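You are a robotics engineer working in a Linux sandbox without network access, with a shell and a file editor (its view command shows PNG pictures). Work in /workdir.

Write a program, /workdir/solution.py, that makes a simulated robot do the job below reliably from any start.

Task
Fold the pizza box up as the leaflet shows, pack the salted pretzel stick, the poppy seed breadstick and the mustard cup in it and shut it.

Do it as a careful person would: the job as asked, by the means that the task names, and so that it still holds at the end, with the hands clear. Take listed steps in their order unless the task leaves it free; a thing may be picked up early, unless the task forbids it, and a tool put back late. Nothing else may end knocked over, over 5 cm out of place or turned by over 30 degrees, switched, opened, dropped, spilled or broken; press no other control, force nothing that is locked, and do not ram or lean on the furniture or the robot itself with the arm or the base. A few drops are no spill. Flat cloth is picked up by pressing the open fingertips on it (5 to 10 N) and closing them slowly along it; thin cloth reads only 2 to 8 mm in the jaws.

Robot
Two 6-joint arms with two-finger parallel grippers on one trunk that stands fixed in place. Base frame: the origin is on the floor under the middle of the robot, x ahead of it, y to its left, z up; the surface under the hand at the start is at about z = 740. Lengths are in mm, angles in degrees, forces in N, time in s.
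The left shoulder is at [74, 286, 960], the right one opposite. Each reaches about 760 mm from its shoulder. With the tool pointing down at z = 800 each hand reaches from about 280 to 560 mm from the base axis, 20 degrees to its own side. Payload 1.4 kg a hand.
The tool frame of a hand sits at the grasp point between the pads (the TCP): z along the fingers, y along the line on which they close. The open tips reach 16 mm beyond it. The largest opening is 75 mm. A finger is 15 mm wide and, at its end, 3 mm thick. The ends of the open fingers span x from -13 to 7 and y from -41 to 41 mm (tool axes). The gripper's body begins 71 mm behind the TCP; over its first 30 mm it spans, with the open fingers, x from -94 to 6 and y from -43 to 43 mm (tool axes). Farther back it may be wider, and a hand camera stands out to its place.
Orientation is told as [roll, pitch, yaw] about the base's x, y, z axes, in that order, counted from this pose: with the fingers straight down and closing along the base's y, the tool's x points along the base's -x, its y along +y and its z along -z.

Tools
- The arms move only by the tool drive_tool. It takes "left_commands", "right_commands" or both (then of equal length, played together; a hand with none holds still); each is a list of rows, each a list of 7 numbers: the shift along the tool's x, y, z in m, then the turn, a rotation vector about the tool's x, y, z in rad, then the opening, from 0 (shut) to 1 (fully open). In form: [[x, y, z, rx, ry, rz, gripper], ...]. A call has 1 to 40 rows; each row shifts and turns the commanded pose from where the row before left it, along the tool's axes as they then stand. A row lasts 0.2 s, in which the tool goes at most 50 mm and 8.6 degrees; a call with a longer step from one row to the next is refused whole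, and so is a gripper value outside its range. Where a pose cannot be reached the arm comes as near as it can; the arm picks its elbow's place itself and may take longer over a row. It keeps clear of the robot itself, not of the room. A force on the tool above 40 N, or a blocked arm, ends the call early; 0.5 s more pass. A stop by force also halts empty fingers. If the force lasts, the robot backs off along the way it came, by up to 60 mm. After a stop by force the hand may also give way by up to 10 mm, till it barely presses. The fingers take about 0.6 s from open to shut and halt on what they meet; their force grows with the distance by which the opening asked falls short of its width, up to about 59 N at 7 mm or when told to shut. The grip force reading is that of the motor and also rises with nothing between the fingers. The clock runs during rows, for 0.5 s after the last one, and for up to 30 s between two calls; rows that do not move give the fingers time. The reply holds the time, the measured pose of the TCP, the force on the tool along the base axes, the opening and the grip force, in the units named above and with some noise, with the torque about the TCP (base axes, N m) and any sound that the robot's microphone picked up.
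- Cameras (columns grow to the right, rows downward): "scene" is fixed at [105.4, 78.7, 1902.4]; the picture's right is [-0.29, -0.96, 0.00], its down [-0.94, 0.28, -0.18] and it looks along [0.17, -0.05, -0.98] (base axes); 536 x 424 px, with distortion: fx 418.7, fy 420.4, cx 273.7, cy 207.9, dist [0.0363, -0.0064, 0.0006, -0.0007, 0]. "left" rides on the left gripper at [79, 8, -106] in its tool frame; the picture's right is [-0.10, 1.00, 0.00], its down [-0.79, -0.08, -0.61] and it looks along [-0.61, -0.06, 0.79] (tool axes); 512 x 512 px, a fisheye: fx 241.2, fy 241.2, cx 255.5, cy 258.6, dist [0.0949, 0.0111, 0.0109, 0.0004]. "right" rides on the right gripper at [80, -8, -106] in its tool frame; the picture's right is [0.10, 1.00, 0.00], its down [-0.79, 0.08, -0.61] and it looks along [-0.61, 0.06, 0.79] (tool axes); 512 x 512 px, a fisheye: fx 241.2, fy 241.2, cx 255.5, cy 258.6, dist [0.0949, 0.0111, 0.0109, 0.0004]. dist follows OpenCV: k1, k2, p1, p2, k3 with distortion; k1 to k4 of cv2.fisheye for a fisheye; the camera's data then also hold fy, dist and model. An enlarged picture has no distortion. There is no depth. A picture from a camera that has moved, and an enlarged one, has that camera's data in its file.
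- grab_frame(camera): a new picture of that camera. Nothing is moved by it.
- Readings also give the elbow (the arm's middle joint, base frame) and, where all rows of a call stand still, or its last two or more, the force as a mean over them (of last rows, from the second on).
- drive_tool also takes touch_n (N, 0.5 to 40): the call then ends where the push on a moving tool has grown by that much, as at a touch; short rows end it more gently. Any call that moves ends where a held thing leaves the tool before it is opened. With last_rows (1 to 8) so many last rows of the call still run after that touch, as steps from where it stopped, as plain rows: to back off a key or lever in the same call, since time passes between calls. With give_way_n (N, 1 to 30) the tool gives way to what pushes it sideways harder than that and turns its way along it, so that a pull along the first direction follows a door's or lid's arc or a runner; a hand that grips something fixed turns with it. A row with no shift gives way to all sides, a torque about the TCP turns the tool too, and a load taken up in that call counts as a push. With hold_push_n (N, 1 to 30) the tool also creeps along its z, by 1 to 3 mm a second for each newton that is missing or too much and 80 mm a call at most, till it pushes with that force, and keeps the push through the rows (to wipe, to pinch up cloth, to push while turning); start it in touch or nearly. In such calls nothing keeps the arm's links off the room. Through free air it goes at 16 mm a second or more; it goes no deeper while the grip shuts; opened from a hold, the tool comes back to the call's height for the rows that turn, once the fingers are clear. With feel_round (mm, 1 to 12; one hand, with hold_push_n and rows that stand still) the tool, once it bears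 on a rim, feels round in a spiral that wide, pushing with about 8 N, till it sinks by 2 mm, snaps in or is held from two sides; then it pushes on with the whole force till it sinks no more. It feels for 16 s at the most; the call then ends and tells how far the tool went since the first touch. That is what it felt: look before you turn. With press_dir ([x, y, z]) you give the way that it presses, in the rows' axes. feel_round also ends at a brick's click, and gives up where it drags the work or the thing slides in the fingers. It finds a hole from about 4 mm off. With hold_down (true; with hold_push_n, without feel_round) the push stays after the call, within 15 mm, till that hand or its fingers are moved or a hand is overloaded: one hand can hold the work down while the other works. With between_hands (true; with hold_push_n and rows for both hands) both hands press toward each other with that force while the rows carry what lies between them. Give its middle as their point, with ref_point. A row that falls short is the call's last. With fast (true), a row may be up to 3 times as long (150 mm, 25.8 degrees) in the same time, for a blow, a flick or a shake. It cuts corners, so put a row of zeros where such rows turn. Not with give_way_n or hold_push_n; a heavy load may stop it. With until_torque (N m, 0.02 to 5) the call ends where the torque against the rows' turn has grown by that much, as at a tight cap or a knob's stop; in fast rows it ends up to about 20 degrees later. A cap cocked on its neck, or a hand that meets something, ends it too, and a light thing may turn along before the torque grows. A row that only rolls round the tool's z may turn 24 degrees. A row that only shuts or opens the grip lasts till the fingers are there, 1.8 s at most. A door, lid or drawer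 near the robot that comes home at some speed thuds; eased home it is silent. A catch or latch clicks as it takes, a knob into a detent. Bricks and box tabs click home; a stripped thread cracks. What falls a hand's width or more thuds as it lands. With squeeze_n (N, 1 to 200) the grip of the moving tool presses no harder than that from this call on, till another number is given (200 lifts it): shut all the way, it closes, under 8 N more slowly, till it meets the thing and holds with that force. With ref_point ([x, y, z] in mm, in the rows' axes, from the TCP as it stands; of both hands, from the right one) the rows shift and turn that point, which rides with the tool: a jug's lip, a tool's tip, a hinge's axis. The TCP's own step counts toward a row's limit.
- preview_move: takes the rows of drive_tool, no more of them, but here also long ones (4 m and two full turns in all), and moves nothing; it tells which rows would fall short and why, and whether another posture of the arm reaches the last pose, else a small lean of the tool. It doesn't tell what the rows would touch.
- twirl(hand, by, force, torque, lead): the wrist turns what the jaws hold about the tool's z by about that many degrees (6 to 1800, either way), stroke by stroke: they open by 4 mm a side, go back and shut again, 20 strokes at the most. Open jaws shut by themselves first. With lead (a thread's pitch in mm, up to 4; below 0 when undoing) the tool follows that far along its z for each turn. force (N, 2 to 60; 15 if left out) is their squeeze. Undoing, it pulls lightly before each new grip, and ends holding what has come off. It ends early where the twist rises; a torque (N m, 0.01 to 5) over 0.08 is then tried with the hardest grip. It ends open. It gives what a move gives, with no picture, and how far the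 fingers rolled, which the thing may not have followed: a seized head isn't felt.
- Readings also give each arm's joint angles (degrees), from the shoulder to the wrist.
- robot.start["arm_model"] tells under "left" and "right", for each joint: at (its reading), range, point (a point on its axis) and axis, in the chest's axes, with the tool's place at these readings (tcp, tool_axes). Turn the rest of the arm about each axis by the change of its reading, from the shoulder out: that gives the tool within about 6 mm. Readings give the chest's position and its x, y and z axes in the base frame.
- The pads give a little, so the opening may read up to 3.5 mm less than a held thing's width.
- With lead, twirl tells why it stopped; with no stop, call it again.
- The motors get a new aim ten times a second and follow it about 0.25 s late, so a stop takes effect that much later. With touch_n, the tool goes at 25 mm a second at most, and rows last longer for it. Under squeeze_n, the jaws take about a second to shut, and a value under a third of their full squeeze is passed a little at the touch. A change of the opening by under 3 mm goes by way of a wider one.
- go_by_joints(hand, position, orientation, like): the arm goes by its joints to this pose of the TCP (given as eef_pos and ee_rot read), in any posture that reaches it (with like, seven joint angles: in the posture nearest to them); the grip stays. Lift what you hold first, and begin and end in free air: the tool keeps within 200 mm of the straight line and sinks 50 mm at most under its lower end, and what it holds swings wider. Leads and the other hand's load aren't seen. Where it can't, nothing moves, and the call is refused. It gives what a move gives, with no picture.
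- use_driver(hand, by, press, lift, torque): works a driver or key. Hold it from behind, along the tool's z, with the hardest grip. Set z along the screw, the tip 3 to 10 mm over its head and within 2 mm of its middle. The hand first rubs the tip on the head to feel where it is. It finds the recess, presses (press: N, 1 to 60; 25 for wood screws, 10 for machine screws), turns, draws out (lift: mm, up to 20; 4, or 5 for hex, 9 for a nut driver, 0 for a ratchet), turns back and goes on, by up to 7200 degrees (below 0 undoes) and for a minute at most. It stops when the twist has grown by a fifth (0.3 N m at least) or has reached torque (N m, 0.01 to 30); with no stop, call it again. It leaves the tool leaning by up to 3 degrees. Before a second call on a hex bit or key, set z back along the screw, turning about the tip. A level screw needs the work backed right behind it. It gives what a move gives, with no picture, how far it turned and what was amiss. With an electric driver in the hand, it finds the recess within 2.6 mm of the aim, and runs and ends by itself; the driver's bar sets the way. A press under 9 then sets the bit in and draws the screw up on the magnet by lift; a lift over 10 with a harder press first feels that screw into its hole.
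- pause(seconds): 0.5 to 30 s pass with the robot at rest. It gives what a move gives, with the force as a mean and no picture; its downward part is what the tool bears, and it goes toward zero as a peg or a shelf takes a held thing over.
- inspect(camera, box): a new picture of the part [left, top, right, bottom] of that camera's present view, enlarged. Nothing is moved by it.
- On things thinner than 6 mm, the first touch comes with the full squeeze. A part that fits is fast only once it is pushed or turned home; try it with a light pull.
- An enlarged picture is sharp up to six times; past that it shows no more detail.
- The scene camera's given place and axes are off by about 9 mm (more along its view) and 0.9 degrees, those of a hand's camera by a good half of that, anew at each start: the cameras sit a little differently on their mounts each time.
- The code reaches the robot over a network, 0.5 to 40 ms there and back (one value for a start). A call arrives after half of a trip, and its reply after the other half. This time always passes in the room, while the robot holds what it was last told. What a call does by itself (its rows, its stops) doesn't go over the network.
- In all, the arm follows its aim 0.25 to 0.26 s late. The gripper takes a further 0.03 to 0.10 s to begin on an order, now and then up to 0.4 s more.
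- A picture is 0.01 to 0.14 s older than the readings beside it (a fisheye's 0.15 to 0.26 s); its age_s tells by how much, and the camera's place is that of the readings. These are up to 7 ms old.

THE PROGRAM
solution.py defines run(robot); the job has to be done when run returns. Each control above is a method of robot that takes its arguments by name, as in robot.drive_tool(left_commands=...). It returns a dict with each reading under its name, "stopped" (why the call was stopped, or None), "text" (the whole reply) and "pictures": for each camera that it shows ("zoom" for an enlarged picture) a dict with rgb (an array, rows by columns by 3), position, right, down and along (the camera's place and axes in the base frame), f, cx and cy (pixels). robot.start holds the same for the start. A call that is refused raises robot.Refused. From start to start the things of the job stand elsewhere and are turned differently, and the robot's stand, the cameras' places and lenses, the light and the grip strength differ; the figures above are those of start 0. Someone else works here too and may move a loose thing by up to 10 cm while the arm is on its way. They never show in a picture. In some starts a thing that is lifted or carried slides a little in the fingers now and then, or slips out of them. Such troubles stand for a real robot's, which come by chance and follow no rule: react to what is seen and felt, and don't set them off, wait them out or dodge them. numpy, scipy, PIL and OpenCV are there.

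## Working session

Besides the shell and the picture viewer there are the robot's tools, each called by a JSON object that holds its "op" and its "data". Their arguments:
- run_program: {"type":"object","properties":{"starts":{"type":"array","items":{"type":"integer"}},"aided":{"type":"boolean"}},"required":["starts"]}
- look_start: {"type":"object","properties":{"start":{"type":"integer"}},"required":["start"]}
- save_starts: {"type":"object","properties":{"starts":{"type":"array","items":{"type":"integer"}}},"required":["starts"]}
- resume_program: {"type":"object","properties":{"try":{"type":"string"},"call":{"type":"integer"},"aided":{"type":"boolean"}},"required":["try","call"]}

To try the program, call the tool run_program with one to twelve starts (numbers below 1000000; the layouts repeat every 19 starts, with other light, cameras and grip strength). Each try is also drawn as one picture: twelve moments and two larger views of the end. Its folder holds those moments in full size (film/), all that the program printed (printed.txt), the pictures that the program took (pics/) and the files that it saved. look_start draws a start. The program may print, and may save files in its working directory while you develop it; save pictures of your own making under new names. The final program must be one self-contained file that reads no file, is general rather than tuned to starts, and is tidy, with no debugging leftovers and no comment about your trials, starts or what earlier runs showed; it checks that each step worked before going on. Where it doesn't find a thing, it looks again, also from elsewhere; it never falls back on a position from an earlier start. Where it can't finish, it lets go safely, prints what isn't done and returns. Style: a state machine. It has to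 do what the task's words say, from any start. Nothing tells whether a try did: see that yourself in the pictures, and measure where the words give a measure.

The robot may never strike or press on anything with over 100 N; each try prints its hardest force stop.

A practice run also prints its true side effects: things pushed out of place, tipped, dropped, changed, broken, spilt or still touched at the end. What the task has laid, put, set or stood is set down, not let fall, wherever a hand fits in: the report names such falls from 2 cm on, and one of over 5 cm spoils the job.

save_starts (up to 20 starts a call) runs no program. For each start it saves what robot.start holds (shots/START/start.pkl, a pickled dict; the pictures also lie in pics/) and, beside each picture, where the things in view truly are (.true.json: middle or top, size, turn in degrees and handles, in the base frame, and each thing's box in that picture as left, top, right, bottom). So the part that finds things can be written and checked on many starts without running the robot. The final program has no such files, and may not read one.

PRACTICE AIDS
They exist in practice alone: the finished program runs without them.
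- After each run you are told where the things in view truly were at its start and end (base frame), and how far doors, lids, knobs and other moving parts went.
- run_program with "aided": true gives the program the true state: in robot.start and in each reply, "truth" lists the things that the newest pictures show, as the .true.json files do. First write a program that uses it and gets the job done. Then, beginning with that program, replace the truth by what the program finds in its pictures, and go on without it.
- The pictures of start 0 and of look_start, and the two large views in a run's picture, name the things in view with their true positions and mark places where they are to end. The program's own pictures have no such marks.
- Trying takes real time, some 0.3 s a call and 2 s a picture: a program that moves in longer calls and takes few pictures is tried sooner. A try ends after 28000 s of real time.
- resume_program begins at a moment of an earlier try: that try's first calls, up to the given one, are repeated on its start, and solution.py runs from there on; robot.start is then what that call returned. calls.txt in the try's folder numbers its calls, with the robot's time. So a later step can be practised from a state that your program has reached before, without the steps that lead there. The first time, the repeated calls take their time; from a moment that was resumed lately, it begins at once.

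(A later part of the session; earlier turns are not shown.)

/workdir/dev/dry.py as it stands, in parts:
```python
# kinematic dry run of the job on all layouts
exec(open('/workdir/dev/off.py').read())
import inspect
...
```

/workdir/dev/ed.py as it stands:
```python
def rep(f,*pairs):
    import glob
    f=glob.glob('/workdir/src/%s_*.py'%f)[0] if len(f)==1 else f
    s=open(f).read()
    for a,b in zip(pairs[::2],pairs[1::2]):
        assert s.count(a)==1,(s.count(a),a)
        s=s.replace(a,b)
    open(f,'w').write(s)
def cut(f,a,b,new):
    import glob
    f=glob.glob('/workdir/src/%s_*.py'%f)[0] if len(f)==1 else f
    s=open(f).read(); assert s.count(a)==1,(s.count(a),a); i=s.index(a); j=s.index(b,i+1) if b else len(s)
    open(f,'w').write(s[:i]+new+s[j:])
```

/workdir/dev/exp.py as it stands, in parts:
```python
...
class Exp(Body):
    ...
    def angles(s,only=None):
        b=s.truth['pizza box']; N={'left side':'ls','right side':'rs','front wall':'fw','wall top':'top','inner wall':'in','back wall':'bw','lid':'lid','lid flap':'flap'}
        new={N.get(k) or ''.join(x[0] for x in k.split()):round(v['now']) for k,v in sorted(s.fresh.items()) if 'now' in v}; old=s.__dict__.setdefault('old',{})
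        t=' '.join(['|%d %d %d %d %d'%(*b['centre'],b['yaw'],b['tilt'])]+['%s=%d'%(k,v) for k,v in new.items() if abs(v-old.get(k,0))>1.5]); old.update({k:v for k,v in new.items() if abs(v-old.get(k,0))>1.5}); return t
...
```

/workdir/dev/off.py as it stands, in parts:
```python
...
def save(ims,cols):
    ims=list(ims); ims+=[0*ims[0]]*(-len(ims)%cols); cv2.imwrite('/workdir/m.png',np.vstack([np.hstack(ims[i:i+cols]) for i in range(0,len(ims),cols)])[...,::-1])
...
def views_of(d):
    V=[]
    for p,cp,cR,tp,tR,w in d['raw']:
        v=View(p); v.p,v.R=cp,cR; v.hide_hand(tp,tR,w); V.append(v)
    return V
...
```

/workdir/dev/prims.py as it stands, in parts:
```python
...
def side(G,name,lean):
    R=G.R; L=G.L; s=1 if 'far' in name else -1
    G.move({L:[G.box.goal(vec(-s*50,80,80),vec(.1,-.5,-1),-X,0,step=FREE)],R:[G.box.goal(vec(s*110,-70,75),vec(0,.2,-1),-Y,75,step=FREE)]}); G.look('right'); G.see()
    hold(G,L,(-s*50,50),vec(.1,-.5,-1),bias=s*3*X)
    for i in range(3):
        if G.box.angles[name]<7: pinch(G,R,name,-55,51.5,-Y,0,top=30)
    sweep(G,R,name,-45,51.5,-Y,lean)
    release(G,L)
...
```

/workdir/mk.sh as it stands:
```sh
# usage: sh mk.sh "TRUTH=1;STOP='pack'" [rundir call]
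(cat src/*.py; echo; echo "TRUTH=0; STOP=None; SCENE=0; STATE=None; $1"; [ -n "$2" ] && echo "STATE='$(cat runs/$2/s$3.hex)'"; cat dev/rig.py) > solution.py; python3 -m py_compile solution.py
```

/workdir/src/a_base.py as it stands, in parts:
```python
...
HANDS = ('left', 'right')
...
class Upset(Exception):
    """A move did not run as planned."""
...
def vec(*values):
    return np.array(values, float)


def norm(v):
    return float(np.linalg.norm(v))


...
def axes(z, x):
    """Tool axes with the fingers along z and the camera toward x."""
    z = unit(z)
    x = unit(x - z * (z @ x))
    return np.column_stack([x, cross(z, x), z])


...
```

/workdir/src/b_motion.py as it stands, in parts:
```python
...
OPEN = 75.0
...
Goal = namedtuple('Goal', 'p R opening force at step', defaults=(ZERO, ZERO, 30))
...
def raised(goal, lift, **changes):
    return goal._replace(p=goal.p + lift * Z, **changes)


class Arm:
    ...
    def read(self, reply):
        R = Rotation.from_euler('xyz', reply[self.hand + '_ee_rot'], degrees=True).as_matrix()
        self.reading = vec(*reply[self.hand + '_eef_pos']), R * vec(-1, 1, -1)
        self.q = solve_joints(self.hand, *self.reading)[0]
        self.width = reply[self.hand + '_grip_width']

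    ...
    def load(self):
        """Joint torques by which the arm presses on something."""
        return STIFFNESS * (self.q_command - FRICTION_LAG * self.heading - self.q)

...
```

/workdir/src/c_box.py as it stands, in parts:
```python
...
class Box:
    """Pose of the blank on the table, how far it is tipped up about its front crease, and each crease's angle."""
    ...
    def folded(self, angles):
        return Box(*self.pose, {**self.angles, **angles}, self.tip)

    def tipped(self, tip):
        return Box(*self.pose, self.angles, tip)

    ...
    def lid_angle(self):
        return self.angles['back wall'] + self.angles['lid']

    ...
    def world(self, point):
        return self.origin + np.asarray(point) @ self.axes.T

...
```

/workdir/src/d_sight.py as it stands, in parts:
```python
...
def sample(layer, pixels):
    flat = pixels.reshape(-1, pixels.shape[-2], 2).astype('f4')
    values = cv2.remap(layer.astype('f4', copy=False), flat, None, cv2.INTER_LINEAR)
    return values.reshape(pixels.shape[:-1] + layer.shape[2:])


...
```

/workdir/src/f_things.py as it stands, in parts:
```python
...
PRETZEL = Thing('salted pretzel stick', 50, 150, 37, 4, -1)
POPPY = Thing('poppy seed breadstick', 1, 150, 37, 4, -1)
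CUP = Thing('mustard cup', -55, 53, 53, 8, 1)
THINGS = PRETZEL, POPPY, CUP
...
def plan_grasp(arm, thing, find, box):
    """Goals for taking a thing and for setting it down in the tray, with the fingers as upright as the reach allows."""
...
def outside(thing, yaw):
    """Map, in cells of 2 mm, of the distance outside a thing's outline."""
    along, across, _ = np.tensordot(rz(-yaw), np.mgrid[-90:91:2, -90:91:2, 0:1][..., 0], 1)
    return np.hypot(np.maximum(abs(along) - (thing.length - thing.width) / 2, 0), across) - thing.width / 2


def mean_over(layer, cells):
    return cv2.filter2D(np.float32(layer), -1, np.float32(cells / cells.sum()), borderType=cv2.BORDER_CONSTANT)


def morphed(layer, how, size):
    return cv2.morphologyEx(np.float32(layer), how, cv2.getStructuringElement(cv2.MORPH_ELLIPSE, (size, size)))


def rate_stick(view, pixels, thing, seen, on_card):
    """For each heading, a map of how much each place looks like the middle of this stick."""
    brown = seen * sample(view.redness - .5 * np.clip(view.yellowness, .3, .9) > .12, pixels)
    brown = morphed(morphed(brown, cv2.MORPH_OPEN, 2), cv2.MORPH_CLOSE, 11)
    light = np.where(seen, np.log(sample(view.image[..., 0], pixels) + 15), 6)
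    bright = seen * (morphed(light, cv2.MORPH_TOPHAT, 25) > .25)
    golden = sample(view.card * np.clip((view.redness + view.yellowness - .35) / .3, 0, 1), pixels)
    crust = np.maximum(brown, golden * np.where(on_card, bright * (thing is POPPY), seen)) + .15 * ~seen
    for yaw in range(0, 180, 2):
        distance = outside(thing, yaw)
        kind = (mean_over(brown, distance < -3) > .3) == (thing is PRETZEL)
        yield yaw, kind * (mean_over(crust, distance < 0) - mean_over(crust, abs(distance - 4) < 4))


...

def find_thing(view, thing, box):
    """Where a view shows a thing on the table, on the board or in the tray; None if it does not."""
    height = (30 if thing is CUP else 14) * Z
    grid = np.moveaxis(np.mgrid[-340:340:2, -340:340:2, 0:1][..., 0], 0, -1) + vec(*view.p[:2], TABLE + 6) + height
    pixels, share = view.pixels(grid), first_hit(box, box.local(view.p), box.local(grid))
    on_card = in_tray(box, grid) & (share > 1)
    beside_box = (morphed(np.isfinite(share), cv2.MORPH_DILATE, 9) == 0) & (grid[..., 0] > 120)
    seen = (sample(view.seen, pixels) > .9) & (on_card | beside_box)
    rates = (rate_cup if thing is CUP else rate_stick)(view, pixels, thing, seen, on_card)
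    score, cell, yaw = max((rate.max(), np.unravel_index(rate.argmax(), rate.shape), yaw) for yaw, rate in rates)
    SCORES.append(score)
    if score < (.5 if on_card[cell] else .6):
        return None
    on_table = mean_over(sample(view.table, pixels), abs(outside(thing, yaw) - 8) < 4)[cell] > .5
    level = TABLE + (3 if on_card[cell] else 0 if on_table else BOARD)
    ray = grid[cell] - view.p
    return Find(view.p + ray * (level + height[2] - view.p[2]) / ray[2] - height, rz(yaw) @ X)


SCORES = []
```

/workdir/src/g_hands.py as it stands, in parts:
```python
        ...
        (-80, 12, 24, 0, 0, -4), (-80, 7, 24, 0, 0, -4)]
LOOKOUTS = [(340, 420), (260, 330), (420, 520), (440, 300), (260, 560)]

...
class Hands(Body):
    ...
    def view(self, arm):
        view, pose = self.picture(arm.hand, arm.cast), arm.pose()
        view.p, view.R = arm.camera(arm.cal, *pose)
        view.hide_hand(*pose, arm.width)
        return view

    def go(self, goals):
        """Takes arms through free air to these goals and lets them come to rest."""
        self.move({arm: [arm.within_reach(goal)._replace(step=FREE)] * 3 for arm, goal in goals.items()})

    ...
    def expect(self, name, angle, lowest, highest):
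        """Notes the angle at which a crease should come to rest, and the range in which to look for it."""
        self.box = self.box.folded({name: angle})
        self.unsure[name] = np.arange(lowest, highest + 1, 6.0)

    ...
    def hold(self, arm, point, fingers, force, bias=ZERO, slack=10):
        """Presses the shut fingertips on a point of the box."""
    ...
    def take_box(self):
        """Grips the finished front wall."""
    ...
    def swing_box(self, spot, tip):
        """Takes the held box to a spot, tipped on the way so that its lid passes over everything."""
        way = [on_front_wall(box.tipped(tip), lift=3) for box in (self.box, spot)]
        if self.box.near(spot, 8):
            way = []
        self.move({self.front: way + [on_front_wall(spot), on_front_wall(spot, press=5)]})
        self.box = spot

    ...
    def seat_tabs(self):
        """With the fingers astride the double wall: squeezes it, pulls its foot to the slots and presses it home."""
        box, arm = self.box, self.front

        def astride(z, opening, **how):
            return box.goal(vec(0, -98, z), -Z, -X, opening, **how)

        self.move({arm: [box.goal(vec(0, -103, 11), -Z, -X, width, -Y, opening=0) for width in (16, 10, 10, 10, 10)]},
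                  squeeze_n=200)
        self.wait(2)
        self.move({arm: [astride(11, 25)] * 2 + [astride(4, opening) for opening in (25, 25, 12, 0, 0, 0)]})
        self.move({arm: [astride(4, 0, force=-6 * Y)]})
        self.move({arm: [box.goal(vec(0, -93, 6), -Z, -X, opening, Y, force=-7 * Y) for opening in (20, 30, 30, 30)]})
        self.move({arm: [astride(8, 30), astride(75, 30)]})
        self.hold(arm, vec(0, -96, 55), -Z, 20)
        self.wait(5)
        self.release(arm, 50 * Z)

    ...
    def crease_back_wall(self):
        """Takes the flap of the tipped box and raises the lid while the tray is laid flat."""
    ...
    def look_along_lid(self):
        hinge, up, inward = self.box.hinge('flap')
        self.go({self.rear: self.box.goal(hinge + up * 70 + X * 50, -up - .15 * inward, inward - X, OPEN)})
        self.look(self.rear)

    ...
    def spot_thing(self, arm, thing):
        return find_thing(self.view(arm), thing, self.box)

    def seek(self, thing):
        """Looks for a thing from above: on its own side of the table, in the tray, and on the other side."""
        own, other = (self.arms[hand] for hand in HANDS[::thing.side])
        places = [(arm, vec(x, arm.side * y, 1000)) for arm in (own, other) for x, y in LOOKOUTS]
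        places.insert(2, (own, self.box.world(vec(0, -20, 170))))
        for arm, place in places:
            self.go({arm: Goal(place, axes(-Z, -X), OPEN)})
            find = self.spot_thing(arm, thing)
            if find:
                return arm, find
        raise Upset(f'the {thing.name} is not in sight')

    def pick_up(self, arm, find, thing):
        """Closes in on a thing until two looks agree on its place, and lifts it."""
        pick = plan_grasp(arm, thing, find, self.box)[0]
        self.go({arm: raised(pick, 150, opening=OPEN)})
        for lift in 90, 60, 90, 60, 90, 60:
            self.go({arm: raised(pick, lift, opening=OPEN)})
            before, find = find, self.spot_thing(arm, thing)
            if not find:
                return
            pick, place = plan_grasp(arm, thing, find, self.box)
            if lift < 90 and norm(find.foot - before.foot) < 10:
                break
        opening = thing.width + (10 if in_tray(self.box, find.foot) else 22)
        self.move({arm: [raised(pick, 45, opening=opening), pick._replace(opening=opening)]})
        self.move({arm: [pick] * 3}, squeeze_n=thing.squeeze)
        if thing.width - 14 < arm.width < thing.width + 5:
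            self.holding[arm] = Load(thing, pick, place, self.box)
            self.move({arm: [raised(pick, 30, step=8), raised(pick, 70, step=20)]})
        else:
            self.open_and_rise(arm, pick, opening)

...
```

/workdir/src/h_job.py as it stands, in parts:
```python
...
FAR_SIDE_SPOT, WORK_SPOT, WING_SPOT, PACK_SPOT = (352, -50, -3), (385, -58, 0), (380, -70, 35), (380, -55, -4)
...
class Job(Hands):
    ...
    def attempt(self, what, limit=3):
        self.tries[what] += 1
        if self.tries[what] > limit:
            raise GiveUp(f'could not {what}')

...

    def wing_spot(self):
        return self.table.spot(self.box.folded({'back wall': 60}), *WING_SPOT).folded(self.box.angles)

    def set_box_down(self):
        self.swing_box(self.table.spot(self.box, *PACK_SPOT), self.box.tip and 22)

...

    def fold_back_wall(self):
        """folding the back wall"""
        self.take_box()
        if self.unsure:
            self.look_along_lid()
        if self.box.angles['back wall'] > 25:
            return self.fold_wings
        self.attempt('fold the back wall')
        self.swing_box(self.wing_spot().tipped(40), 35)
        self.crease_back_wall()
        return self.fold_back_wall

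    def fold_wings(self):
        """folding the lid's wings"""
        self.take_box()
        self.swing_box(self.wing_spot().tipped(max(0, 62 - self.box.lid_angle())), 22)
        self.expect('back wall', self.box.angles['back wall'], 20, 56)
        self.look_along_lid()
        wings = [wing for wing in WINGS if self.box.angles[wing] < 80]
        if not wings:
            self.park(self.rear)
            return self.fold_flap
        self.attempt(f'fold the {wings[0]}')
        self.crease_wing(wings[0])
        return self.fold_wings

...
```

View /workdir/m.png

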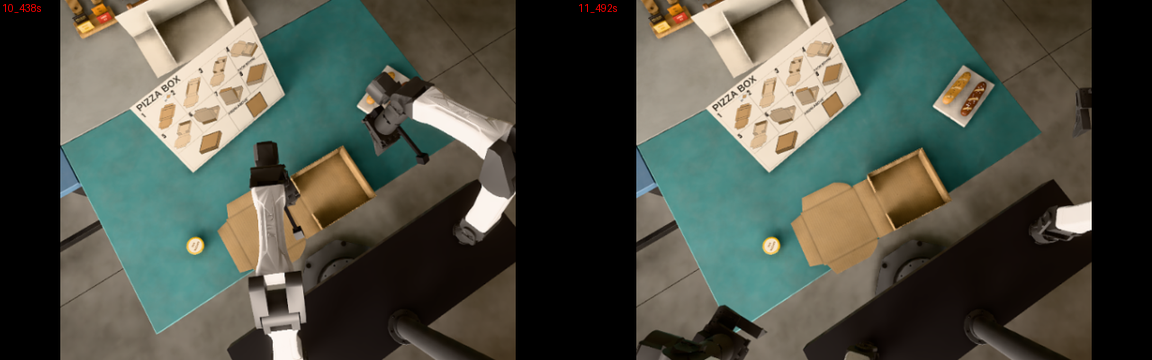

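```bash
cd /workdir && for r in runs/08[345]*; do grep -h -A2 "seat_tab.*w\(29\|30\)\.[0-9]" $r/log.txt | grep " hold " | cut -c1-100 | sed "s/^/${r: -2}/"; done; cat dev/off.py | head -30; grep -h "thing.*mustard" runs/085_start35/log.txt | cut -c1-110 | head -8
```

```text
19 465 hold r(0 -93 53) L(0 -3 2) F(0 -1 -19) w0.0 in=96 top=84
20 382 hold r(-2 -94 51) L(2 -2 4) F(0 -1 -18) w0.0 in=95 top=84
23 373 hold r(-1 -95 53) L(1 -1 2) F(0 0 -19) w0.0 in=95 top=84
25 367 hold r(-1 -94 53) L(1 -2 2) F(0 0 -19) w0.0 in=95 top=84
26 397 hold l(-1 -95 53) L(1 -1 2) F(0 0 -19) w0.0 in=95 top=84
27 367 hold r(-2 -96 55) L(2 0 0) F(0 0 -20) w0.0 in=95 top=84
26 418 hold l(-2 -93 53) L(2 -3 2) F(0 -1 -19)18 w0.0 H20 in=95 top=84
29 365 hold r(1 -95 54) L(-1 -1 1) F(0 0 -20)21 w0.0 H20 top=85 in=94
34 378 hold l(0 -95 54) L(0 -1 1) F(0 0 -20)22 w0.0 H20 top=90 in=89
21 530 hold r(-1 -94 56) L(1 -2 -1) F(0 0 -21)24 w0.0 H20 top=86 in=93
28 436 hold r(-4 -86 18) L(4 -10 37) F(0 -3 -3)5 w0.0 H20 in=100 top=79
28 470 hold r(-3 -93 53) L(3 -3 2) F(0 -1 -19)20 w0.0 H18 in=94 top=85
29 365 hold r(-2 -95 54) L(2 -1 1) F(0 0 -19)21 w0.0 H18 top=85 in=94
30 399 hold r(6 -86 19) L(-6 -10 36) F(0 -2 -2)4 w0.0 H20 in=98 top=81
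32 406 hold r(-2 -97 55) L(2 1 0) F(0 0 -20)20 w0.0 H19 in=89 top=90
33 387 hold r(-2 -95 55) L(2 -1 0) F(0 0 -20)22 w0.0 H18 in=94 top=86
35 384 hold r(3 -89 20) L(-3 -7 35) F(0 -3 -2)6 w0.0 H21 top=79 in=100
35 418 hold r(-3 -95 55) L(3 -1 0) F(0 0 -19)22 w0.0 H20 top=88 in=92
37 458 hold r(-1 -96 52) L(1 0 3) F(0 0 -19)20 w0.0 H20 in=95 top=84
import sys
exec(''.join(open('/workdir/src/'+f).read() for f in sorted(__import__('os').listdir('/workdir/src')) if f.endswith('.py')))
np.set_printoptions(precision=1,suppress=True,linewidth=200)
def seg(a,b,n=12): return np.linspace(a,b,n)
def hand_points(w):
    P=[]
    for s in (1,-1):
        for x0,x1 in ((6,6),(-4,-77)):
            P+= [seg((x0,s*(w/2+3),16),(x1,s*(w/2+(25 if x1>0 else 12)),-71),20), seg((x0,s*(w/2+1),16),(x1,s*(w/2+1),-71),20)]
        for x in (6,-94): P.append(seg((x,s*43,-71),(x,s*43,-130),6))
        P.append(seg((6,s*43,-71),(-94,s*43,-71)))
    P.append(seg((0,0,-130),(85,0,-115)))
    P.append(np.array([(88+a,b,-112+c) for a in (-18,18) for b in (-20,20) for c in (-18,18)]))
    return np.vstack(P)
def clearance(box,g,names):
    P=box.local(g.p+hand_points(g.opening)@g.R.T); best=1e9
    for n in names:
        R,t=box.frame(n); Q=(P-t)@R; poly=np.array(PANELS[n].outline,np.float32)
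        d=np.array([max(0,-cv2.pointPolygonTest(poly,(float(q[0]),float(q[1])),True)) for q in Q])
        best=min(best,np.hypot(d,Q[:,2]).min())
    return best
def trunk(g):
    P=g.p+hand_points(g.opening)@g.R.T
    d=np.hypot(np.maximum(P[:,0]-163,0),np.maximum(abs(P[:,2]-860)-12,0)).min()
    for s in (1,-1): d=min(d,np.hypot(np.maximum(np.hypot(P[:,0]-60,P[:,1]-300*s)-60,0),np.maximum(P[:,2]-1010,0)).min())
    return d
import pickle,json,glob,time
def truth(f):
    T=json.load(open(f)); T=T if isinstance(T,list) else T['things']; return {t['name']:t for t in T}
def draw(view,box,scale=1):
 thing 600 mustard 0.72 (array([219.4, 259.3, 752. ]), 0) ([573.0, 496.0, 755.0], 165.0, 0)
 thing 609 mustard 0.19 None ([573.0, 496.0, 755.0], 165.0, 0)
 thing 619 mustard 0.70 (array([219.4, 259.4, 752. ]), 0) ([573.0, 496.0, 755.0], 165.0, 0)
 thing 628 mustard 0.21 None ([573.0, 496.0, 755.0], 165.0, 0)
 thing 638 mustard 0.67 (array([216.6, 255. , 752. ]), 0) ([573.0, 496.0, 755.0], 165.0, 0)
 thing 647 mustard 0.18 None ([573.0, 496.0, 755.0], 165.0, 0)
 thing 657 mustard 0.64 (array([217.7, 258.1, 752. ]), 0) ([573.0, 496.0, 755.0], 165.0, 0)
 thing 666 mustard 0.27 None ([573.0, 496.0, 755.0], 165.0, 0)
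```

```bash
cd /workdir && sed -n 30,70p dev/off.py; cat > dev/tp.py <<'E'
# montage of thing pictures: tp.py run:n ...
import sys,pickle,numpy as np
from PIL import Image,ImageDraw
ims=[]
for a in sys.argv[1:]:
    r,n=a.split(':'); d=pickle.load(open(f'/workdir/runs/{r.replace("_","_start")}/thing{n}.pkl','rb')); im=Image.fromarray(d['raw'][0][0]['rgb']).crop((20,0,492,400)).resize((378,320)); ImageDraw.Draw(im).text((2,2),a,fill=(255,0,0)); ims.append(im)
c=min(3,len(ims)); W=Image.new('RGB',(378*c,320*((len(ims)+c-1)//c)))
for k,i in enumerate(ims): W.paste(i,(k%c*378,k//c*320))
W.save('/workdir/m.png')
E
python3 dev/tp.py 085_35:600 085_32:597 085_32:603 085_32:552 085_21:645 085_28:660
```

```text
def draw(view,box,scale=1):
    im=cv2.resize(np.clip(view.image*np.where(view.seen,1,.5)[...,None],0,255).astype('u1'),None,fx=scale,fy=scale); e=expected_edges(view,box)
    for p,o in zip(e.pixel,e.outer): cv2.circle(im,tuple(int(c) for c in ((p+.5)*scale)),1,(255,0,0) if o else (0,0,255),-1)
    return im
def save(ims,cols):
    ims=list(ims); ims+=[0*ims[0]]*(-len(ims)%cols); cv2.imwrite('/workdir/m.png',np.vstack([np.hstack(ims[i:i+cols]) for i in range(0,len(ims),cols)])[...,::-1])
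def pic(f):
    d=json.load(open(f[:-3]+'json')); d={k:np.array(v) if isinstance(v,list) else v for k,v in d.items()}; d['rgb']=cv2.imread(f)[...,::-1]; return d
def views_of(d):
    V=[]
    for p,cp,cR,tp,tR,w in d['raw']:
        v=View(p); v.p,v.R=cp,cR; v.hide_hand(tp,tR,w); V.append(v)
    return V
def looks(run,kind='look'):
    return [pickle.load(open(f,'rb')) for f in sorted(glob.glob(f'/workdir/runs/{run}/{kind}*.pkl'),key=lambda f:int(re.findall(r'\d+',f)[-1]))]
```

View /workdir/m.png

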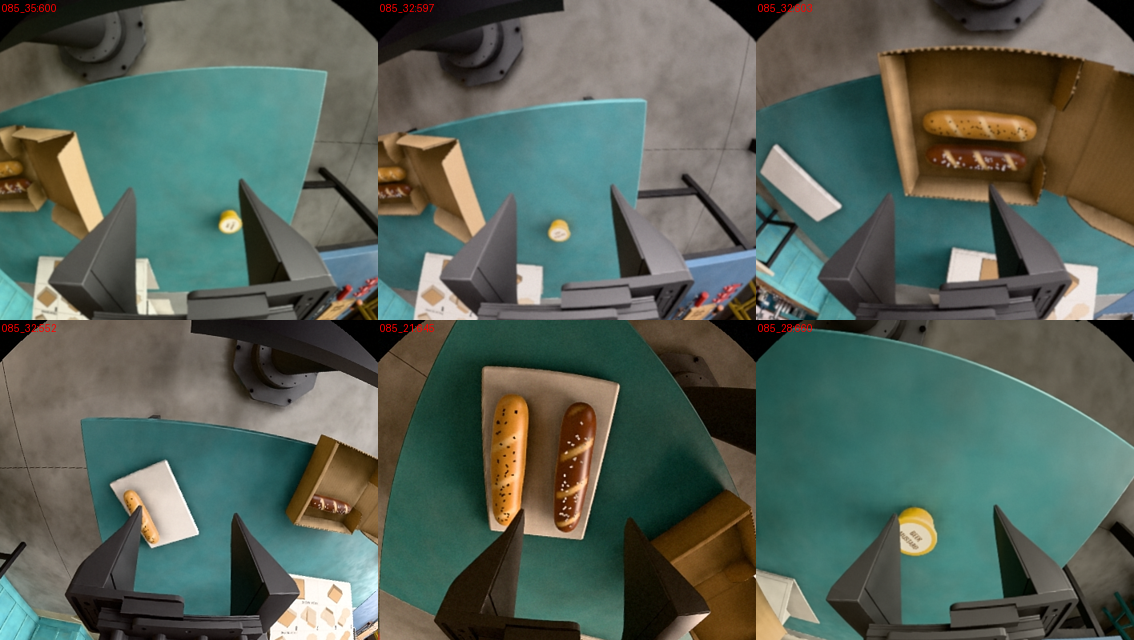

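```bash
cd /workdir && cat > e.py <<'E'
exec(open('dev/ed.py').read())
cut('f',"    golden = sample(view.card * np.clip(","def find_thing",'''    for palest in .35, .7:
        golden = sample(view.card * np.clip((view.redness + view.yellowness - palest) / .3, 0, 1), pixels)
        crust = np.maximum(brown, golden * np.where(on_card, bright * (thing is POPPY), seen)) + .15 * ~seen
        for yaw in range(0, 180, 2):
            distance = outside(thing, yaw)
            kind = (mean_over(brown, distance < -3) > .3) == (thing is PRETZEL)
            yield yaw, kind * (mean_over(crust, distance < 0) - mean_over(crust, abs(distance - 4) < 4))


def rate_cup(view, pixels, thing, seen, on_card):
    """A map of how much each place looks like the middle of a white label in a yellow ring, with no white around it."""
    yellow = seen * sample(view.yellowness - 3 * abs(view.redness - .05) > .25, pixels)
    white = seen * sample((abs(view.redness) < .2) & (abs(view.yellowness) < .4), pixels)
    table, distance = sample(view.table, pixels), outside(thing, 0)
    ring, label = mean_over(morphed(yellow, cv2.MORPH_DILATE, 3), abs(distance + 2.5) < 2), mean_over(white, distance < -5)
    patch = np.where(seen, 1 - table, .4)
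    alone = mean_over(patch, distance < 0) - mean_over(patch * (1 - yellow), abs(distance - 5) < 5)
    yield 0, np.where(on_card, np.minimum(ring, label), alone * np.minimum(np.minimum(ring, label) * 4, .8 + .2 * label))


''')
rep('g',"LOOKOUTS = [(340, 420), (260, 330), (420, 520), (440, 300), (260, 560)]","LOOKOUTS = [(370, 430), (470, 480), (260, 340), (480, 320), (300, 570)]",
"self.hold(arm, vec(0, -96, 55), -Z, 20)","self.hold(arm, vec(0, -98.5, 55), -Z, 20)")
cut('g',"    def seek(self, thing):","        opening = thing.width",'''    def close_in(self, arm, find, thing):
        """Nears a thing until two looks agree on its place; None if it is not there."""
        pick = plan_grasp(arm, thing, find, self.box)[0]
        self.go({arm: raised(pick, 150, opening=OPEN)})
        for lift in 90, 60, 90, 60, 90, 60:
            self.go({arm: raised(pick, lift, opening=OPEN)})
            before, find = find, self.spot_thing(arm, thing)
            if not find or lift < 90 and norm(find.foot - before.foot) < 10:
                return find
            pick = plan_grasp(arm, thing, find, self.box)[0]
        return None

    def seek(self, thing):
        """Looks for a thing from above: on its own side of the table, in the tray, and on the other side."""
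        own, other = (self.arms[hand] for hand in HANDS[::thing.side])
        places = [(arm, vec(x, arm.side * y, 1000)) for arm in (own, other) for x, y in LOOKOUTS]
        places.insert(3, (own, self.box.world(vec(0, -20, 190))))
        for arm, place in places:
            self.go({arm: Goal(place, axes(-Z, -X), OPEN)})
            find = self.spot_thing(arm, thing)
            find = find and self.close_in(arm, find, thing)
            if find:
                return arm, find
        raise Upset(f'the {thing.name} is not in sight')

    def pick_up(self, arm, find, thing):
        pick, place = plan_grasp(arm, thing, find, self.box)
''')
cut('h',"    def fold_back_wall(self):","        wings = [wing",'''    def fold_back_wall(self):
        """folding the back wall"""
        self.present_lid()
        if self.box.angles['back wall'] > 25:
            return self.fold_wings
        self.attempt('fold the back wall')
        self.crease_back_wall()
        return self.fold_back_wall

    def fold_wings(self):
        """folding the lid's wings"""
        self.present_lid()
''')
cut('h',"    def wing_spot(self):","    def set_box_down",'''    def present_lid(self):
        """Holds the box tipped so that the rear hand can work on its lid, and looks how the lid stands."""
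        self.take_box()
        lid, spot = self.box.lid_angle(), self.table.spot(self.box.folded({'back wall': 60}), *WING_SPOT)
        self.swing_box(spot.folded(self.box.angles).tipped(np.clip(62 - lid, 0, 40)), np.clip(60 - lid, 0, 35))
        self.expect('back wall', self.box.angles['back wall'], -16 if lid < 15 else 2, 56)
        self.look_along_lid()

''')
E
python3 e.py; cat > dev/th2.py <<'E'
# scores of find_thing over all stored pictures
exec(open('/workdir/dev/off.py').read())
from multiprocessing import Pool
cv2.setNumThreads(1)
src=open('/workdir/src/f_things.py').read(); exec(src[src.index('def find_thing'):].replace('(.5 if on_card[cell] else .6)','.35'))
def one(f):
    d=pickle.load(open(f,'rb')); out=[]
    for t in THINGS:
        if t.name!=d['name'] and not (t is CUP and len(sys.argv)>2): continue
        if len(sys.argv)>2 and t is not CUP: continue
        r=find_thing(views_of(d)[0],t,Box(*d['box'])); c=d['truth'].get(t.name); e=norm(r.foot[:2]-c['centre'][:2]) if r and c else 999
        out.append((f.split('/')[-2].replace('start','')+':%d'%d['n'],t.name[:3],round(float(SCORES[-1]),2),'-' if not r else 'ok' if e<45 else 'BAD',t.name==d['name']))
    return out
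R=sum(Pool(8).map(one,sorted(glob.glob('/workdir/runs/%s*/thing*.pkl'%sys.argv[1]))),[])
for k in 'sal','pop','mus':
    ok=sorted((r[2],r[0]) for r in R if r[1]==k and r[3]=='ok'); print(k,len(ok),'low',ok[:6],'\n  BAD',sorted((r[2],r[0]) for r in R if r[1]==k and r[3]=='BAD')[-5:],'\n  none',[r[0] for r in R if r[1]==k and r[3]=='-' and r[4]][:12])
E
nproc; time python3 dev/th2.py '08[345]'
```

```text
2
sal 66 low [(0.65, '085_21:666'), (0.67, '084_34:488'), (0.73, '083_27:503'), (0.74, '083_19:575'), (0.75, '085_21:640'), (0.75, '085_21:648')] 
  BAD [] 
  none []
pop 60 low [(0.43, '085_32:552'), (0.61, '085_21:702'), (0.61, '085_37:604'), (0.65, '084_29:511'), (0.65, '085_21:676'), (0.72, '085_21:684')] 
  BAD [] 
  none ['085_32:555', '085_32:558']
mus 70 low [(0.37, '085_32:609'), (0.4, '085_32:705'), (0.41, '085_32:657'), (0.6, '085_28:660'), (0.68, '085_35:676'), (0.7, '085_35:695')] 
  BAD [(0.4, '085_32:672'), (0.4, '085_32:720'), (0.4, '085_32:768'), (0.41, '085_32:864'), (0.45, '085_30:586')] 
  none ['085_30:589', '085_30:592', '085_32:600', '085_32:603', '085_32:606', '085_32:612', '085_32:615', '085_32:618', '085_32:621', '085_32:627', '085_32:648', '085_32:651']
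real	2m25.443s
user	4m43.114s
sys	0m1.884s
```

```bash
cd /workdir && python3 dev/dry.py 2>&1 | grep -v "{}" | grep -v "{'sight_from .': ([^)]*)}" | cut -c1-200; sh mk.sh "SCENE=1"
```

```text
(no output)
```

{"op": "run_program", "data": {"starts": [22,29,32,35,36], "aided": true}}

```text
start 22: the program ran to its end; ended at 771 s after 656 calls; force stops 0; side effects: none; picture: runs/086_start22/film.png
truly, at the start (base frame, mm): pizza box middle [342.0, -55.0, 741.0], turned 10.0 degrees; salted pretzel stick middle [351.0, -489.0, 766.0], turned -176.0 degrees; pizza box inside top [342.0, -53.0, 743.0], turned 10.0 degrees; poppy seed breadstick middle [349.0, -419.0, 766.0], turned 179.0 degrees; mustard cup middle [303.0, 441.0, 755.0], turned -153.0 degrees; pizza box lid flap middle [279.0, 307.0, 741.0], turned to 0.0 degrees (shut 90.0, open 0.0); pizza box inner wall middle [374.0, -236.0, 741.0], turned to 0.0 degrees (shut 90.0, open 0.0); pizza box left front ear middle [244.0, -201.0, 741.0], turned to -0.0 degrees (shut 90.0, open 0.0); pizza box wall top middle [369.0, -208.0, 741.0], turned to -0.0 degrees (shut 90.0, open 0.0); pizza box front wall middle [364.0, -180.0, 741.0], turned to -0.0 degrees (shut 90.0, open 0.0); white serving board middle [350.0, -454.0, 746.0], turned 92.0 degrees; pizza box lid middle [299.0, 191.0, 741.0], turned to 0.0 degrees (shut 90.0, open 0.0); pizza box right lid wing middle [409.0, 214.0, 741.0], turned to 0.0 degrees (shut 90.0, open 0.0); pizza box left side middle [222.0, -76.0, 741.0], turned to 0.0 degrees (shut 90.0, open 0.0); pizza box right front ear middle [484.0, -159.0, 741.0], turned to -0.0 degrees (shut 90.0, open 0.0); pizza box left lid wing middle [188.0, 175.0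, 741.0], turned to 0.0 degrees (shut 90.0, open 0.0)
truly, at the end (base frame, mm): pizza box middle [371.0, -44.0, 741.0], turned -3.0 degrees; pizza box inside top [371.0, -42.0, 743.0], turned -3.0 degrees; white serving board middle [350.0, -453.0, 746.0], turned 92.0 degrees; pizza box wall top middle [367.0, -142.0, 793.0], turned to 85.7 degrees (shut 90.0, open 0.0); pizza box front wall middle [367.0, -146.0, 767.0], turned to 89.5 degrees (shut 90.0, open 0.0); pizza box inner wall middle [367.0, -139.0, 768.0], turned to 93.5 degrees (shut 90.0, open 0.0)
truly, parts that move: pizza box lid flap turns from 90 (shut) to 0 (open) degrees: 0 at the start, -20 to 119 on the way, 85.5 at the end; pizza box inner wall turns from 90 (shut) to 0 (open) degrees: 0 at the start, 0 to 109.4 on the way, 93.5 at the end; pizza box left front ear turns from 90 (shut) to 0 (open) degrees: -0 at the start, -4.3 to 143.8 on the way, 89.6 at the end; pizza box wall top turns from 90 (shut) to 0 (open) degrees: -0 at the start, -0 to 97.2 on the way, 85.7 at the end; pizza box front wall turns from 90 (shut) to 0 (open) degrees: -0 at the start, -0 to 91.9 on the way, 89.5 at the end; pizza box lid turns from 90 (shut) to 0 (open) degrees: 0 at the start, -2 to 94.3 on the way, 94.3 at the end; pizza box right lid wing turns from 90 (shut) to 0 (open) degrees: 0 at the start, -0.6 to 150.5 on the way, 88.4 at the end; pizza box left side turns from 90 (shut) to 0 (open) degrees: 0 at the start, 0 to 136.7 on the way, 89.6 at the end
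Not done from shutting the lid on: a wing or the flap is outside the walls.
dict_values([1, 6, 3, 5, 2, 3, 2, 4, 2]) t 771 cpu 54 clicks 2

start 29: the program ran to its end; ended at 779 s after 632 calls; force stops 0; side effects: none; picture: runs/086_start29/film.png
truly, at the start (base frame, mm): pizza box middle [449.0, -63.0, 741.0], turned -14.0 degrees; salted pretzel stick middle [525.0, -443.0, 766.0], turned 113.0 degrees; pizza box inside top [449.0, -61.0, 743.0], turned -14.0 degrees; poppy seed breadstick middle [590.0, -417.0, 766.0], turned 108.0 degrees; mustard cup middle [461.0, 394.0, 755.0], turned -53.0 degrees; pizza box left back ear middle [361.0, 90.0, 741.0], turned to 0.0 degrees (shut 90.0, open 0.0); pizza box left side middle [330.0, -33.0, 741.0], turned to 0.0 degrees (shut 90.0, open 0.0); pizza box left lid wing middle [402.0, 209.0, 741.0], turned to 0.0 degrees (shut 90.0, open 0.0); pizza box back wall middle [480.0, 60.0, 741.0], turned to -0.0 degrees (shut 90.0, open 0.0); pizza box left front ear middle [300.0, -157.0, 741.0], turned to -0.0 degrees (shut 90.0, open 0.0); pizza box lid middle [510.0, 179.0, 741.0], turned to 0.0 degrees (shut 90.0, open 0.0); pizza box front wall middle [418.0, -186.0, 741.0], turned to -0.0 degrees (shut 90.0, open 0.0); pizza box wall top middle [411.0, -214.0, 741.0], turned to -0.0 degrees (shut 90.0, open 0.0); pizza box inner wall middle [404.0, -242.0, 741.0], turned to 0.0 degrees (shut 90.0, open 0.0); pizza box right back ear middle [598.0, 30.0, 741.0], turned to 0.0 degrees (shut 90.0, open 0.0); pizza box right side middle [567.0, -93.0, 741.0], turned to 0.0 degrees (shut 90.0, open 0.0)
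truly, at the end (base frame, mm): pizza box middle [383.0, -61.0, 741.0], turned -6.0 degrees; pizza box inside top [383.0, -59.0, 743.0], turned -6.0 degrees; pizza box wall top middle [373.0, -159.0, 793.0], turned to 88.3 degrees (shut 90.0, open 0.0); pizza box front wall middle [373.0, -163.0, 767.0], turned to 89.4 degrees (shut 90.0, open 0.0); white serving board middle [557.0, -430.0, 746.0], turned 21.0 degrees; pizza box inner wall middle [373.0, -155.0, 768.0], turned to 90.9 degrees (shut 90.0, open 0.0)
truly, parts that move: pizza box left back ear turns from 90 (shut) to 0 (open) degrees: 0 at the start, -2.8 to 154.1 on the way, 89.5 at the end; pizza box left side turns from 90 (shut) to 0 (open) degrees: 0 at the start, 0 to 135.9 on the way, 89.3 at the end; pizza box left lid wing turns from 90 (shut) to 0 (open) degrees: 0 at the start, 0 to 149.8 on the way, 88.2 at the end; pizza box back wall turns from 90 (shut) to 0 (open) degrees: -0 at the start, -3.5 to 90.5 on the way, 87.5 at the end; pizza box left front ear turns from 90 (shut) to 0 (open) degrees: -0 at the start, -2.8 to 139.5 on the way, 89.6 at the end; pizza box lid turns from 90 (shut) to 0 (open) degrees: 0 at the start, -2 to 92.4 on the way, 92.4 at the end; pizza box front wall turns from 90 (shut) to 0 (open) degrees: -0 at the start, -0 to 92.7 on the way, 89.4 at the end; pizza box wall top turns from 90 (shut) to 0 (open) degrees: -0 at the start, -0 to 96.1 on the way, 88.3 at the end
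Not done from shutting the lid on: a wing or the flap is outside the walls.
dict_values([1, 6, 4, 4, 2, 3, 2, 4, 2]) t 779 cpu 47 clicks 2

start 32: the program ran to its end; ended at 792 s after 645 calls; force stops 0; side effects: none; picture: runs/086_start32/film.png
truly, at the start (base frame, mm): pizza box middle [492.0, -154.0, 741.0], turned -2.0 degrees; salted pretzel stick middle [476.0, -443.0, 766.0], turned 28.0 degrees; pizza box inside top [492.0, -153.0, 743.0], turned -2.0 degrees; poppy seed breadstick middle [507.0, -505.0, 766.0], turned 23.0 degrees; mustard cup middle [592.0, 375.0, 755.0], turned 114.0 degrees; pizza box left back ear middle [374.0, -24.0, 741.0], turned to 0.0 degrees (shut 90.0, open 0.0); pizza box left lid wing middle [388.0, 102.0, 741.0], turned to 0.0 degrees (shut 90.0, open 0.0); pizza box left side middle [370.0, -150.0, 741.0], turned to 0.0 degrees (shut 90.0, open 0.0); pizza box back wall middle [496.0, -27.0, 741.0], turned to -0.0 degrees (shut 90.0, open 0.0); pizza box lid middle [500.0, 95.0, 741.0], turned to 0.0 degrees (shut 90.0, open 0.0); pizza box lid flap middle [504.0, 212.0, 741.0], turned to 0.0 degrees (shut 90.0, open 0.0); pizza box left front ear middle [366.0, -278.0, 741.0], turned to -0.0 degrees (shut 90.0, open 0.0); white serving board middle [491.0, -474.0, 746.0], turned -64.0 degrees; pizza box right lid wing middle [612.0, 95.0, 741.0], turned to 0.0 degrees (shut 90.0, open 0.0); pizza box right back ear middle [618.0, -32.0, 741.0], turned to 0.0 degrees (shut 90.0, open 0.0); pizza box front wall middle [488.0, -282.0, 741.0], turned to -0.0 degrees (shut 90.0, open 0.0)
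truly, at the end (base frame, mm): pizza box middle [378.0, -57.0, 741.0], turned -4.0 degrees; pizza box inside top [378.0, -55.0, 743.0], turned -4.0 degrees; white serving board middle [491.0, -473.0, 746.0], turned -64.0 degrees; pizza box wall top middle [371.0, -155.0, 793.0], turned to 88.5 degrees (shut 90.0, open 0.0); pizza box front wall middle [370.0, -158.0, 767.0], turned to 89.4 degrees (shut 90.0, open 0.0); pizza box inner wall middle [371.0, -151.0, 768.0], turned to 90.7 degrees (shut 90.0, open 0.0); pizza box lid flap middle [371.0, -147.0, 769.0], turned to 86.8 degrees (shut 90.0, open 0.0)
truly, parts that move: pizza box left back ear turns from 90 (shut) to 0 (open) degrees: 0 at the start, -3.3 to 153.4 on the way, 89.5 at the end; pizza box left lid wing turns from 90 (shut) to 0 (open) degrees: 0 at the start, 0 to 150.3 on the way, 88.2 at the end; pizza box left side turns from 90 (shut) to 0 (open) degrees: 0 at the start, 0 to 136.2 on the way, 89.4 at the end; pizza box back wall turns from 90 (shut) to 0 (open) degrees: -0 at the start, -3.4 to 90.5 on the way, 87.6 at the end; pizza box lid turns from 90 (shut) to 0 (open) degrees: 0 at the start, -1.9 to 93 on the way, 93 at the end; pizza box lid flap turns from 90 (shut) to 0 (open) degrees: 0 at the start, -20.2 to 119.9 on the way, 86.8 at the end; pizza box left front ear turns from 90 (shut) to 0 (open) degrees: -0 at the start, -3.4 to 137.6 on the way, 89.6 at the end; pizza box right lid wing turns from 90 (shut) to 0 (open) degrees: 0 at the start, -0.5 to 150.2 on the way, 88.2 at the end
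Not done from shutting the lid on: a wing or the flap is outside the walls.
dict_values([1, 7, 4, 4, 2, 3, 2, 4, 2]) t 792 cpu 50 clicks 2

start 35: the program ran to its end; ended at 888 s after 818 calls; force stops 0; side effects: none; picture: runs/086_start35/film.png
truly, at the start (base frame, mm): pizza box middle [516.0, -12.0, 741.0], turned 22.0 degrees; salted pretzel stick middle [536.0, -335.0, 766.0], turned -44.0 degrees; pizza box inside top [515.0, -10.0, 743.0], turned 22.0 degrees; poppy seed breadstick middle [485.0, -383.0, 766.0], turned -49.0 degrees; mustard cup middle [573.0, 496.0, 755.0], turned 165.0 degrees; pizza box left back ear middle [355.0, 60.0, 741.0], turned to 0.0 degrees (shut 90.0, open 0.0); pizza box left lid wing middle [317.0, 181.0, 741.0], turned to 0.0 degrees (shut 90.0, open 0.0); pizza box lid middle [423.0, 219.0, 741.0], turned to 0.0 degrees (shut 90.0, open 0.0); pizza box back wall middle [468.0, 106.0, 741.0], turned to -0.0 degrees (shut 90.0, open 0.0); pizza box left side middle [402.0, -58.0, 741.0], turned to 0.0 degrees (shut 90.0, open 0.0); pizza box left front ear middle [450.0, -176.0, 741.0], turned to -0.0 degrees (shut 90.0, open 0.0); pizza box lid flap middle [379.0, 328.0, 741.0], turned to 0.0 degrees (shut 90.0, open 0.0); pizza box right lid wing middle [526.0, 264.0, 741.0], turned to 0.0 degrees (shut 90.0, open 0.0); pizza box right back ear middle [582.0, 151.0, 741.0], turned to 0.0 degrees (shut 90.0, open 0.0); pizza box front wall middle [563.0, -130.0, 741.0], turned to -0.0 degrees (shut 90.0, open 0.0); pizza box wall top middle [574.0, -157.0, 741.0], turned to -0.0 degrees (shut 90.0, open 0.0)
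truly, at the end (base frame, mm): pizza box middle [376.0, -55.0, 741.0], turned -4.0 degrees; pizza box inside top [376.0, -53.0, 743.0], turned -4.0 degrees; white serving board middle [510.0, -360.0, 746.0], turned -136.0 degrees; pizza box wall top middle [369.0, -153.0, 793.0], turned to 87.6 degrees (shut 90.0, open 0.0); pizza box front wall middle [369.0, -157.0, 767.0], turned to 89.4 degrees (shut 90.0, open 0.0); pizza box inner wall middle [369.0, -149.0, 768.0], turned to 91.6 degrees (shut 90.0, open 0.0); pizza box lid flap middle [370.0, -145.0, 770.0], turned to 86.9 degrees (shut 90.0, open 0.0)
truly, parts that move: pizza box left back ear turns from 90 (shut) to 0 (open) degrees: 0 at the start, -4.2 to 156.1 on the way, 89.5 at the end; pizza box left lid wing turns from 90 (shut) to 0 (open) degrees: 0 at the start, -0.1 to 149.5 on the way, 88.2 at the end; pizza box lid turns from 90 (shut) to 0 (open) degrees: 0 at the start, -2 to 92.8 on the way, 92.8 at the end; pizza box back wall turns from 90 (shut) to 0 (open) degrees: -0 at the start, -3.1 to 90.5 on the way, 87.5 at the end; pizza box left side turns from 90 (shut) to 0 (open) degrees: 0 at the start, 0 to 136.6 on the way, 89.3 at the end; pizza box left front ear turns from 90 (shut) to 0 (open) degrees: -0 at the start, -4.2 to 143.1 on the way, 89.6 at the end; pizza box lid flap turns from 90 (shut) to 0 (open) degrees: 0 at the start, -22.4 to 120.1 on the way, 86.9 at the end; pizza box right lid wing turns from 90 (shut) to 0 (open) degrees: 0 at the start, -0.1 to 150 on the way, 88.3 at the end
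UPSET 361 stopped in row 1 (right hand): the held thing left the tool; the commanded pose is now the
UPSET 365 stopped in row 2 (right hand): the held thing left the tool; the commanded pose is now the
UPSET 422 stopped in row 1 (right hand): the held thing left the tool; the commanded pose is now the
UPSET 434 stopped in row 8 (right hand): the held thing left the tool; the commanded pose is now the
UPSET 485 stopped in row 1 (right hand): the held thing left the tool; the commanded pose is now the
dict_values([1, 7, 4, 7, 2, 3, 2, 4, 2]) t 888 cpu 52 clicks 2

start 36: the program ran to its end; ended at 838 s after 689 calls; force stops 0; side effects: none; picture: runs/086_start36/film.png
truly, at the start (base frame, mm): pizza box middle [421.0, 33.0, 741.0], turned 168.0 degrees; salted pretzel stick middle [307.0, -532.0, 766.0], turned 152.0 degrees; pizza box inside top [420.0, 32.0, 743.0], turned 168.0 degrees; poppy seed breadstick middle [342.0, -471.0, 766.0], turned 147.0 degrees; mustard cup middle [348.0, 276.0, 755.0], turned 34.0 degrees; pizza box lid flap middle [343.0, -325.0, 741.0], turned to 0.0 degrees (shut 90.0, open 0.0); pizza box lid middle [368.0, -210.0, 741.0], turned to 0.0 degrees (shut 90.0, open 0.0); pizza box left lid wing middle [477.0, -238.0, 741.0], turned to 0.0 degrees (shut 90.0, open 0.0); pizza box right lid wing middle [258.0, -190.0, 741.0], turned to 0.0 degrees (shut 90.0, open 0.0); pizza box back wall middle [394.0, -91.0, 741.0], turned to -0.0 degrees (shut 90.0, open 0.0); white serving board middle [325.0, -502.0, 746.0], turned 60.0 degrees; pizza box right front ear middle [328.0, 184.0, 741.0], turned to -0.0 degrees (shut 90.0, open 0.0); pizza box left back ear middle [513.0, -116.0, 741.0], turned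 to 0.0 degrees (shut 90.0, open 0.0); pizza box right back ear middle [275.0, -65.0, 741.0], turned to 0.0 degrees (shut 90.0, open 0.0); pizza box inner wall middle [460.0, 214.0, 741.0], turned to 0.0 degrees (shut 90.0, open 0.0); pizza box wall top middle [454.0, 186.0, 741.0], turned to -0.0 degrees (shut 90.0, open 0.0)
truly, at the end (base frame, mm): pizza box middle [393.0, 60.0, 741.0], turned -175.0 degrees; pizza box inside top [393.0, 58.0, 743.0], turned -175.0 degrees; white serving board middle [325.0, -501.0, 746.0], turned 60.0 degrees; pizza box wall top middle [385.0, 158.0, 793.0], turned to 86.0 degrees (shut 90.0, open 0.0); pizza box front wall middle [385.0, 162.0, 767.0], turned to 89.5 degrees (shut 90.0, open 0.0); pizza box inner wall middle [386.0, 154.0, 768.0], turned to 93.2 degrees (shut 90.0, open 0.0); pizza box lid flap middle [386.0, 150.0, 771.0], turned to 87.1 degrees (shut 90.0, open 0.0)
truly, parts that move: pizza box lid flap turns from 90 (shut) to 0 (open) degrees: 0 at the start, -22.6 to 120 on the way, 87.1 at the end; pizza box lid turns from 90 (shut) to 0 (open) degrees: 0 at the start, -2 to 92.6 on the way, 92.5 at the end; pizza box left lid wing turns from 90 (shut) to 0 (open) degrees: 0 at the start, 0 to 150.8 on the way, 88.4 at the end; pizza box right lid wing turns from 90 (shut) to 0 (open) degrees: 0 at the start, -0.4 to 149.8 on the way, 88.3 at the end; pizza box back wall turns from 90 (shut) to 0 (open) degrees: -0 at the start, -4.3 to 90.5 on the way, 87.5 at the end; pizza box right front ear turns from 90 (shut) to 0 (open) degrees: -0 at the start, -3.8 to 138.8 on the way, 89.6 at the end; pizza box left back ear turns from 90 (shut) to 0 (open) degrees: 0 at the start, -7.2 to 163.2 on the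 way, 89.5 at the end; pizza box right back ear turns from 90 (shut) to 0 (open) degrees: 0 at the start, -3.8 to 154.6 on the way, 89.5 at the end
dict_values([1, 8, 4, 5, 2, 3, 2, 4, 2]) t 838 cpu 47 clicks 2
```

```bash
cd /workdir && cat > s.sh <<'E'
python3 dev/sum.py $1 | sed -E 's/Upset//g; s/<[0-9]+ \[.stopped[^>]*>//g; s/ \(array\(\[[0-9]?//g' | cut -c5-${2:-700}
E
sh s.sh 086
```

```text
start22 surve sides+++++ ears++ front+++ cc+ back_+ wings++ flap+ pack+ (thing 537 poppy s 0.50 None ([3) (thing 540 poppy s 0.59 None ([3) (thing 543 poppy s 0.67)++ shut+ (654 [0 0 0] fW-27 nW-12) END top=86 in=95 bw=87 lid=94 flap=86 nW=89 fW=89
start29 surve sides+++++ ears+++ front++ cc+ back_+ wings++ flap+ pack+++ shut+ (630 [-2 0 0] nW-9 fW-27) END top=88 in=91 bw=88 lid=92 flap=87 nW=88 fW=89
start32 surve sides++++++ ears+++ front++ cc+ back_+ wings++ flap+ pack+++ shut+ (643 [-1 0 0] flap-12 fW-26) END top=89 in=90 bw=88 lid=93 flap=87 nW=89 fW=89
start35 surve sides++++++ ears+++ front++  <361 ('stopped in row 1 (right hand): the held thing left th>  <365 ('stopped in row 2 (right hand): the held thing left th>+ (382 [0 0 0] top-29 in+42)  <422 ('stopped in row 1 (right hand): the held thing left th>  <434 ('stopped in row 8 (right hand): the held thing left th>+ (449 [0 0 0] top+9 in-8)  <485 ('stopped in row 1 (right hand): the held thing left th>+ cc+ back_+ wings++ flap+ pack+++ shut+ (816 [-1 2 0] nW-11 flap-19 fW-13) END top=88 in=92 bw=87 lid=93 flap=87 nW=88 fW=89
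start36 surve sides+++++++ ears+++ front+++ cc+ back_ (444 [1 5 0] )+ wings++ flap+ pack+++ shut+ END top=87 in=94 bw=88 lid=92 flap=87 nW=88 fW=89
```

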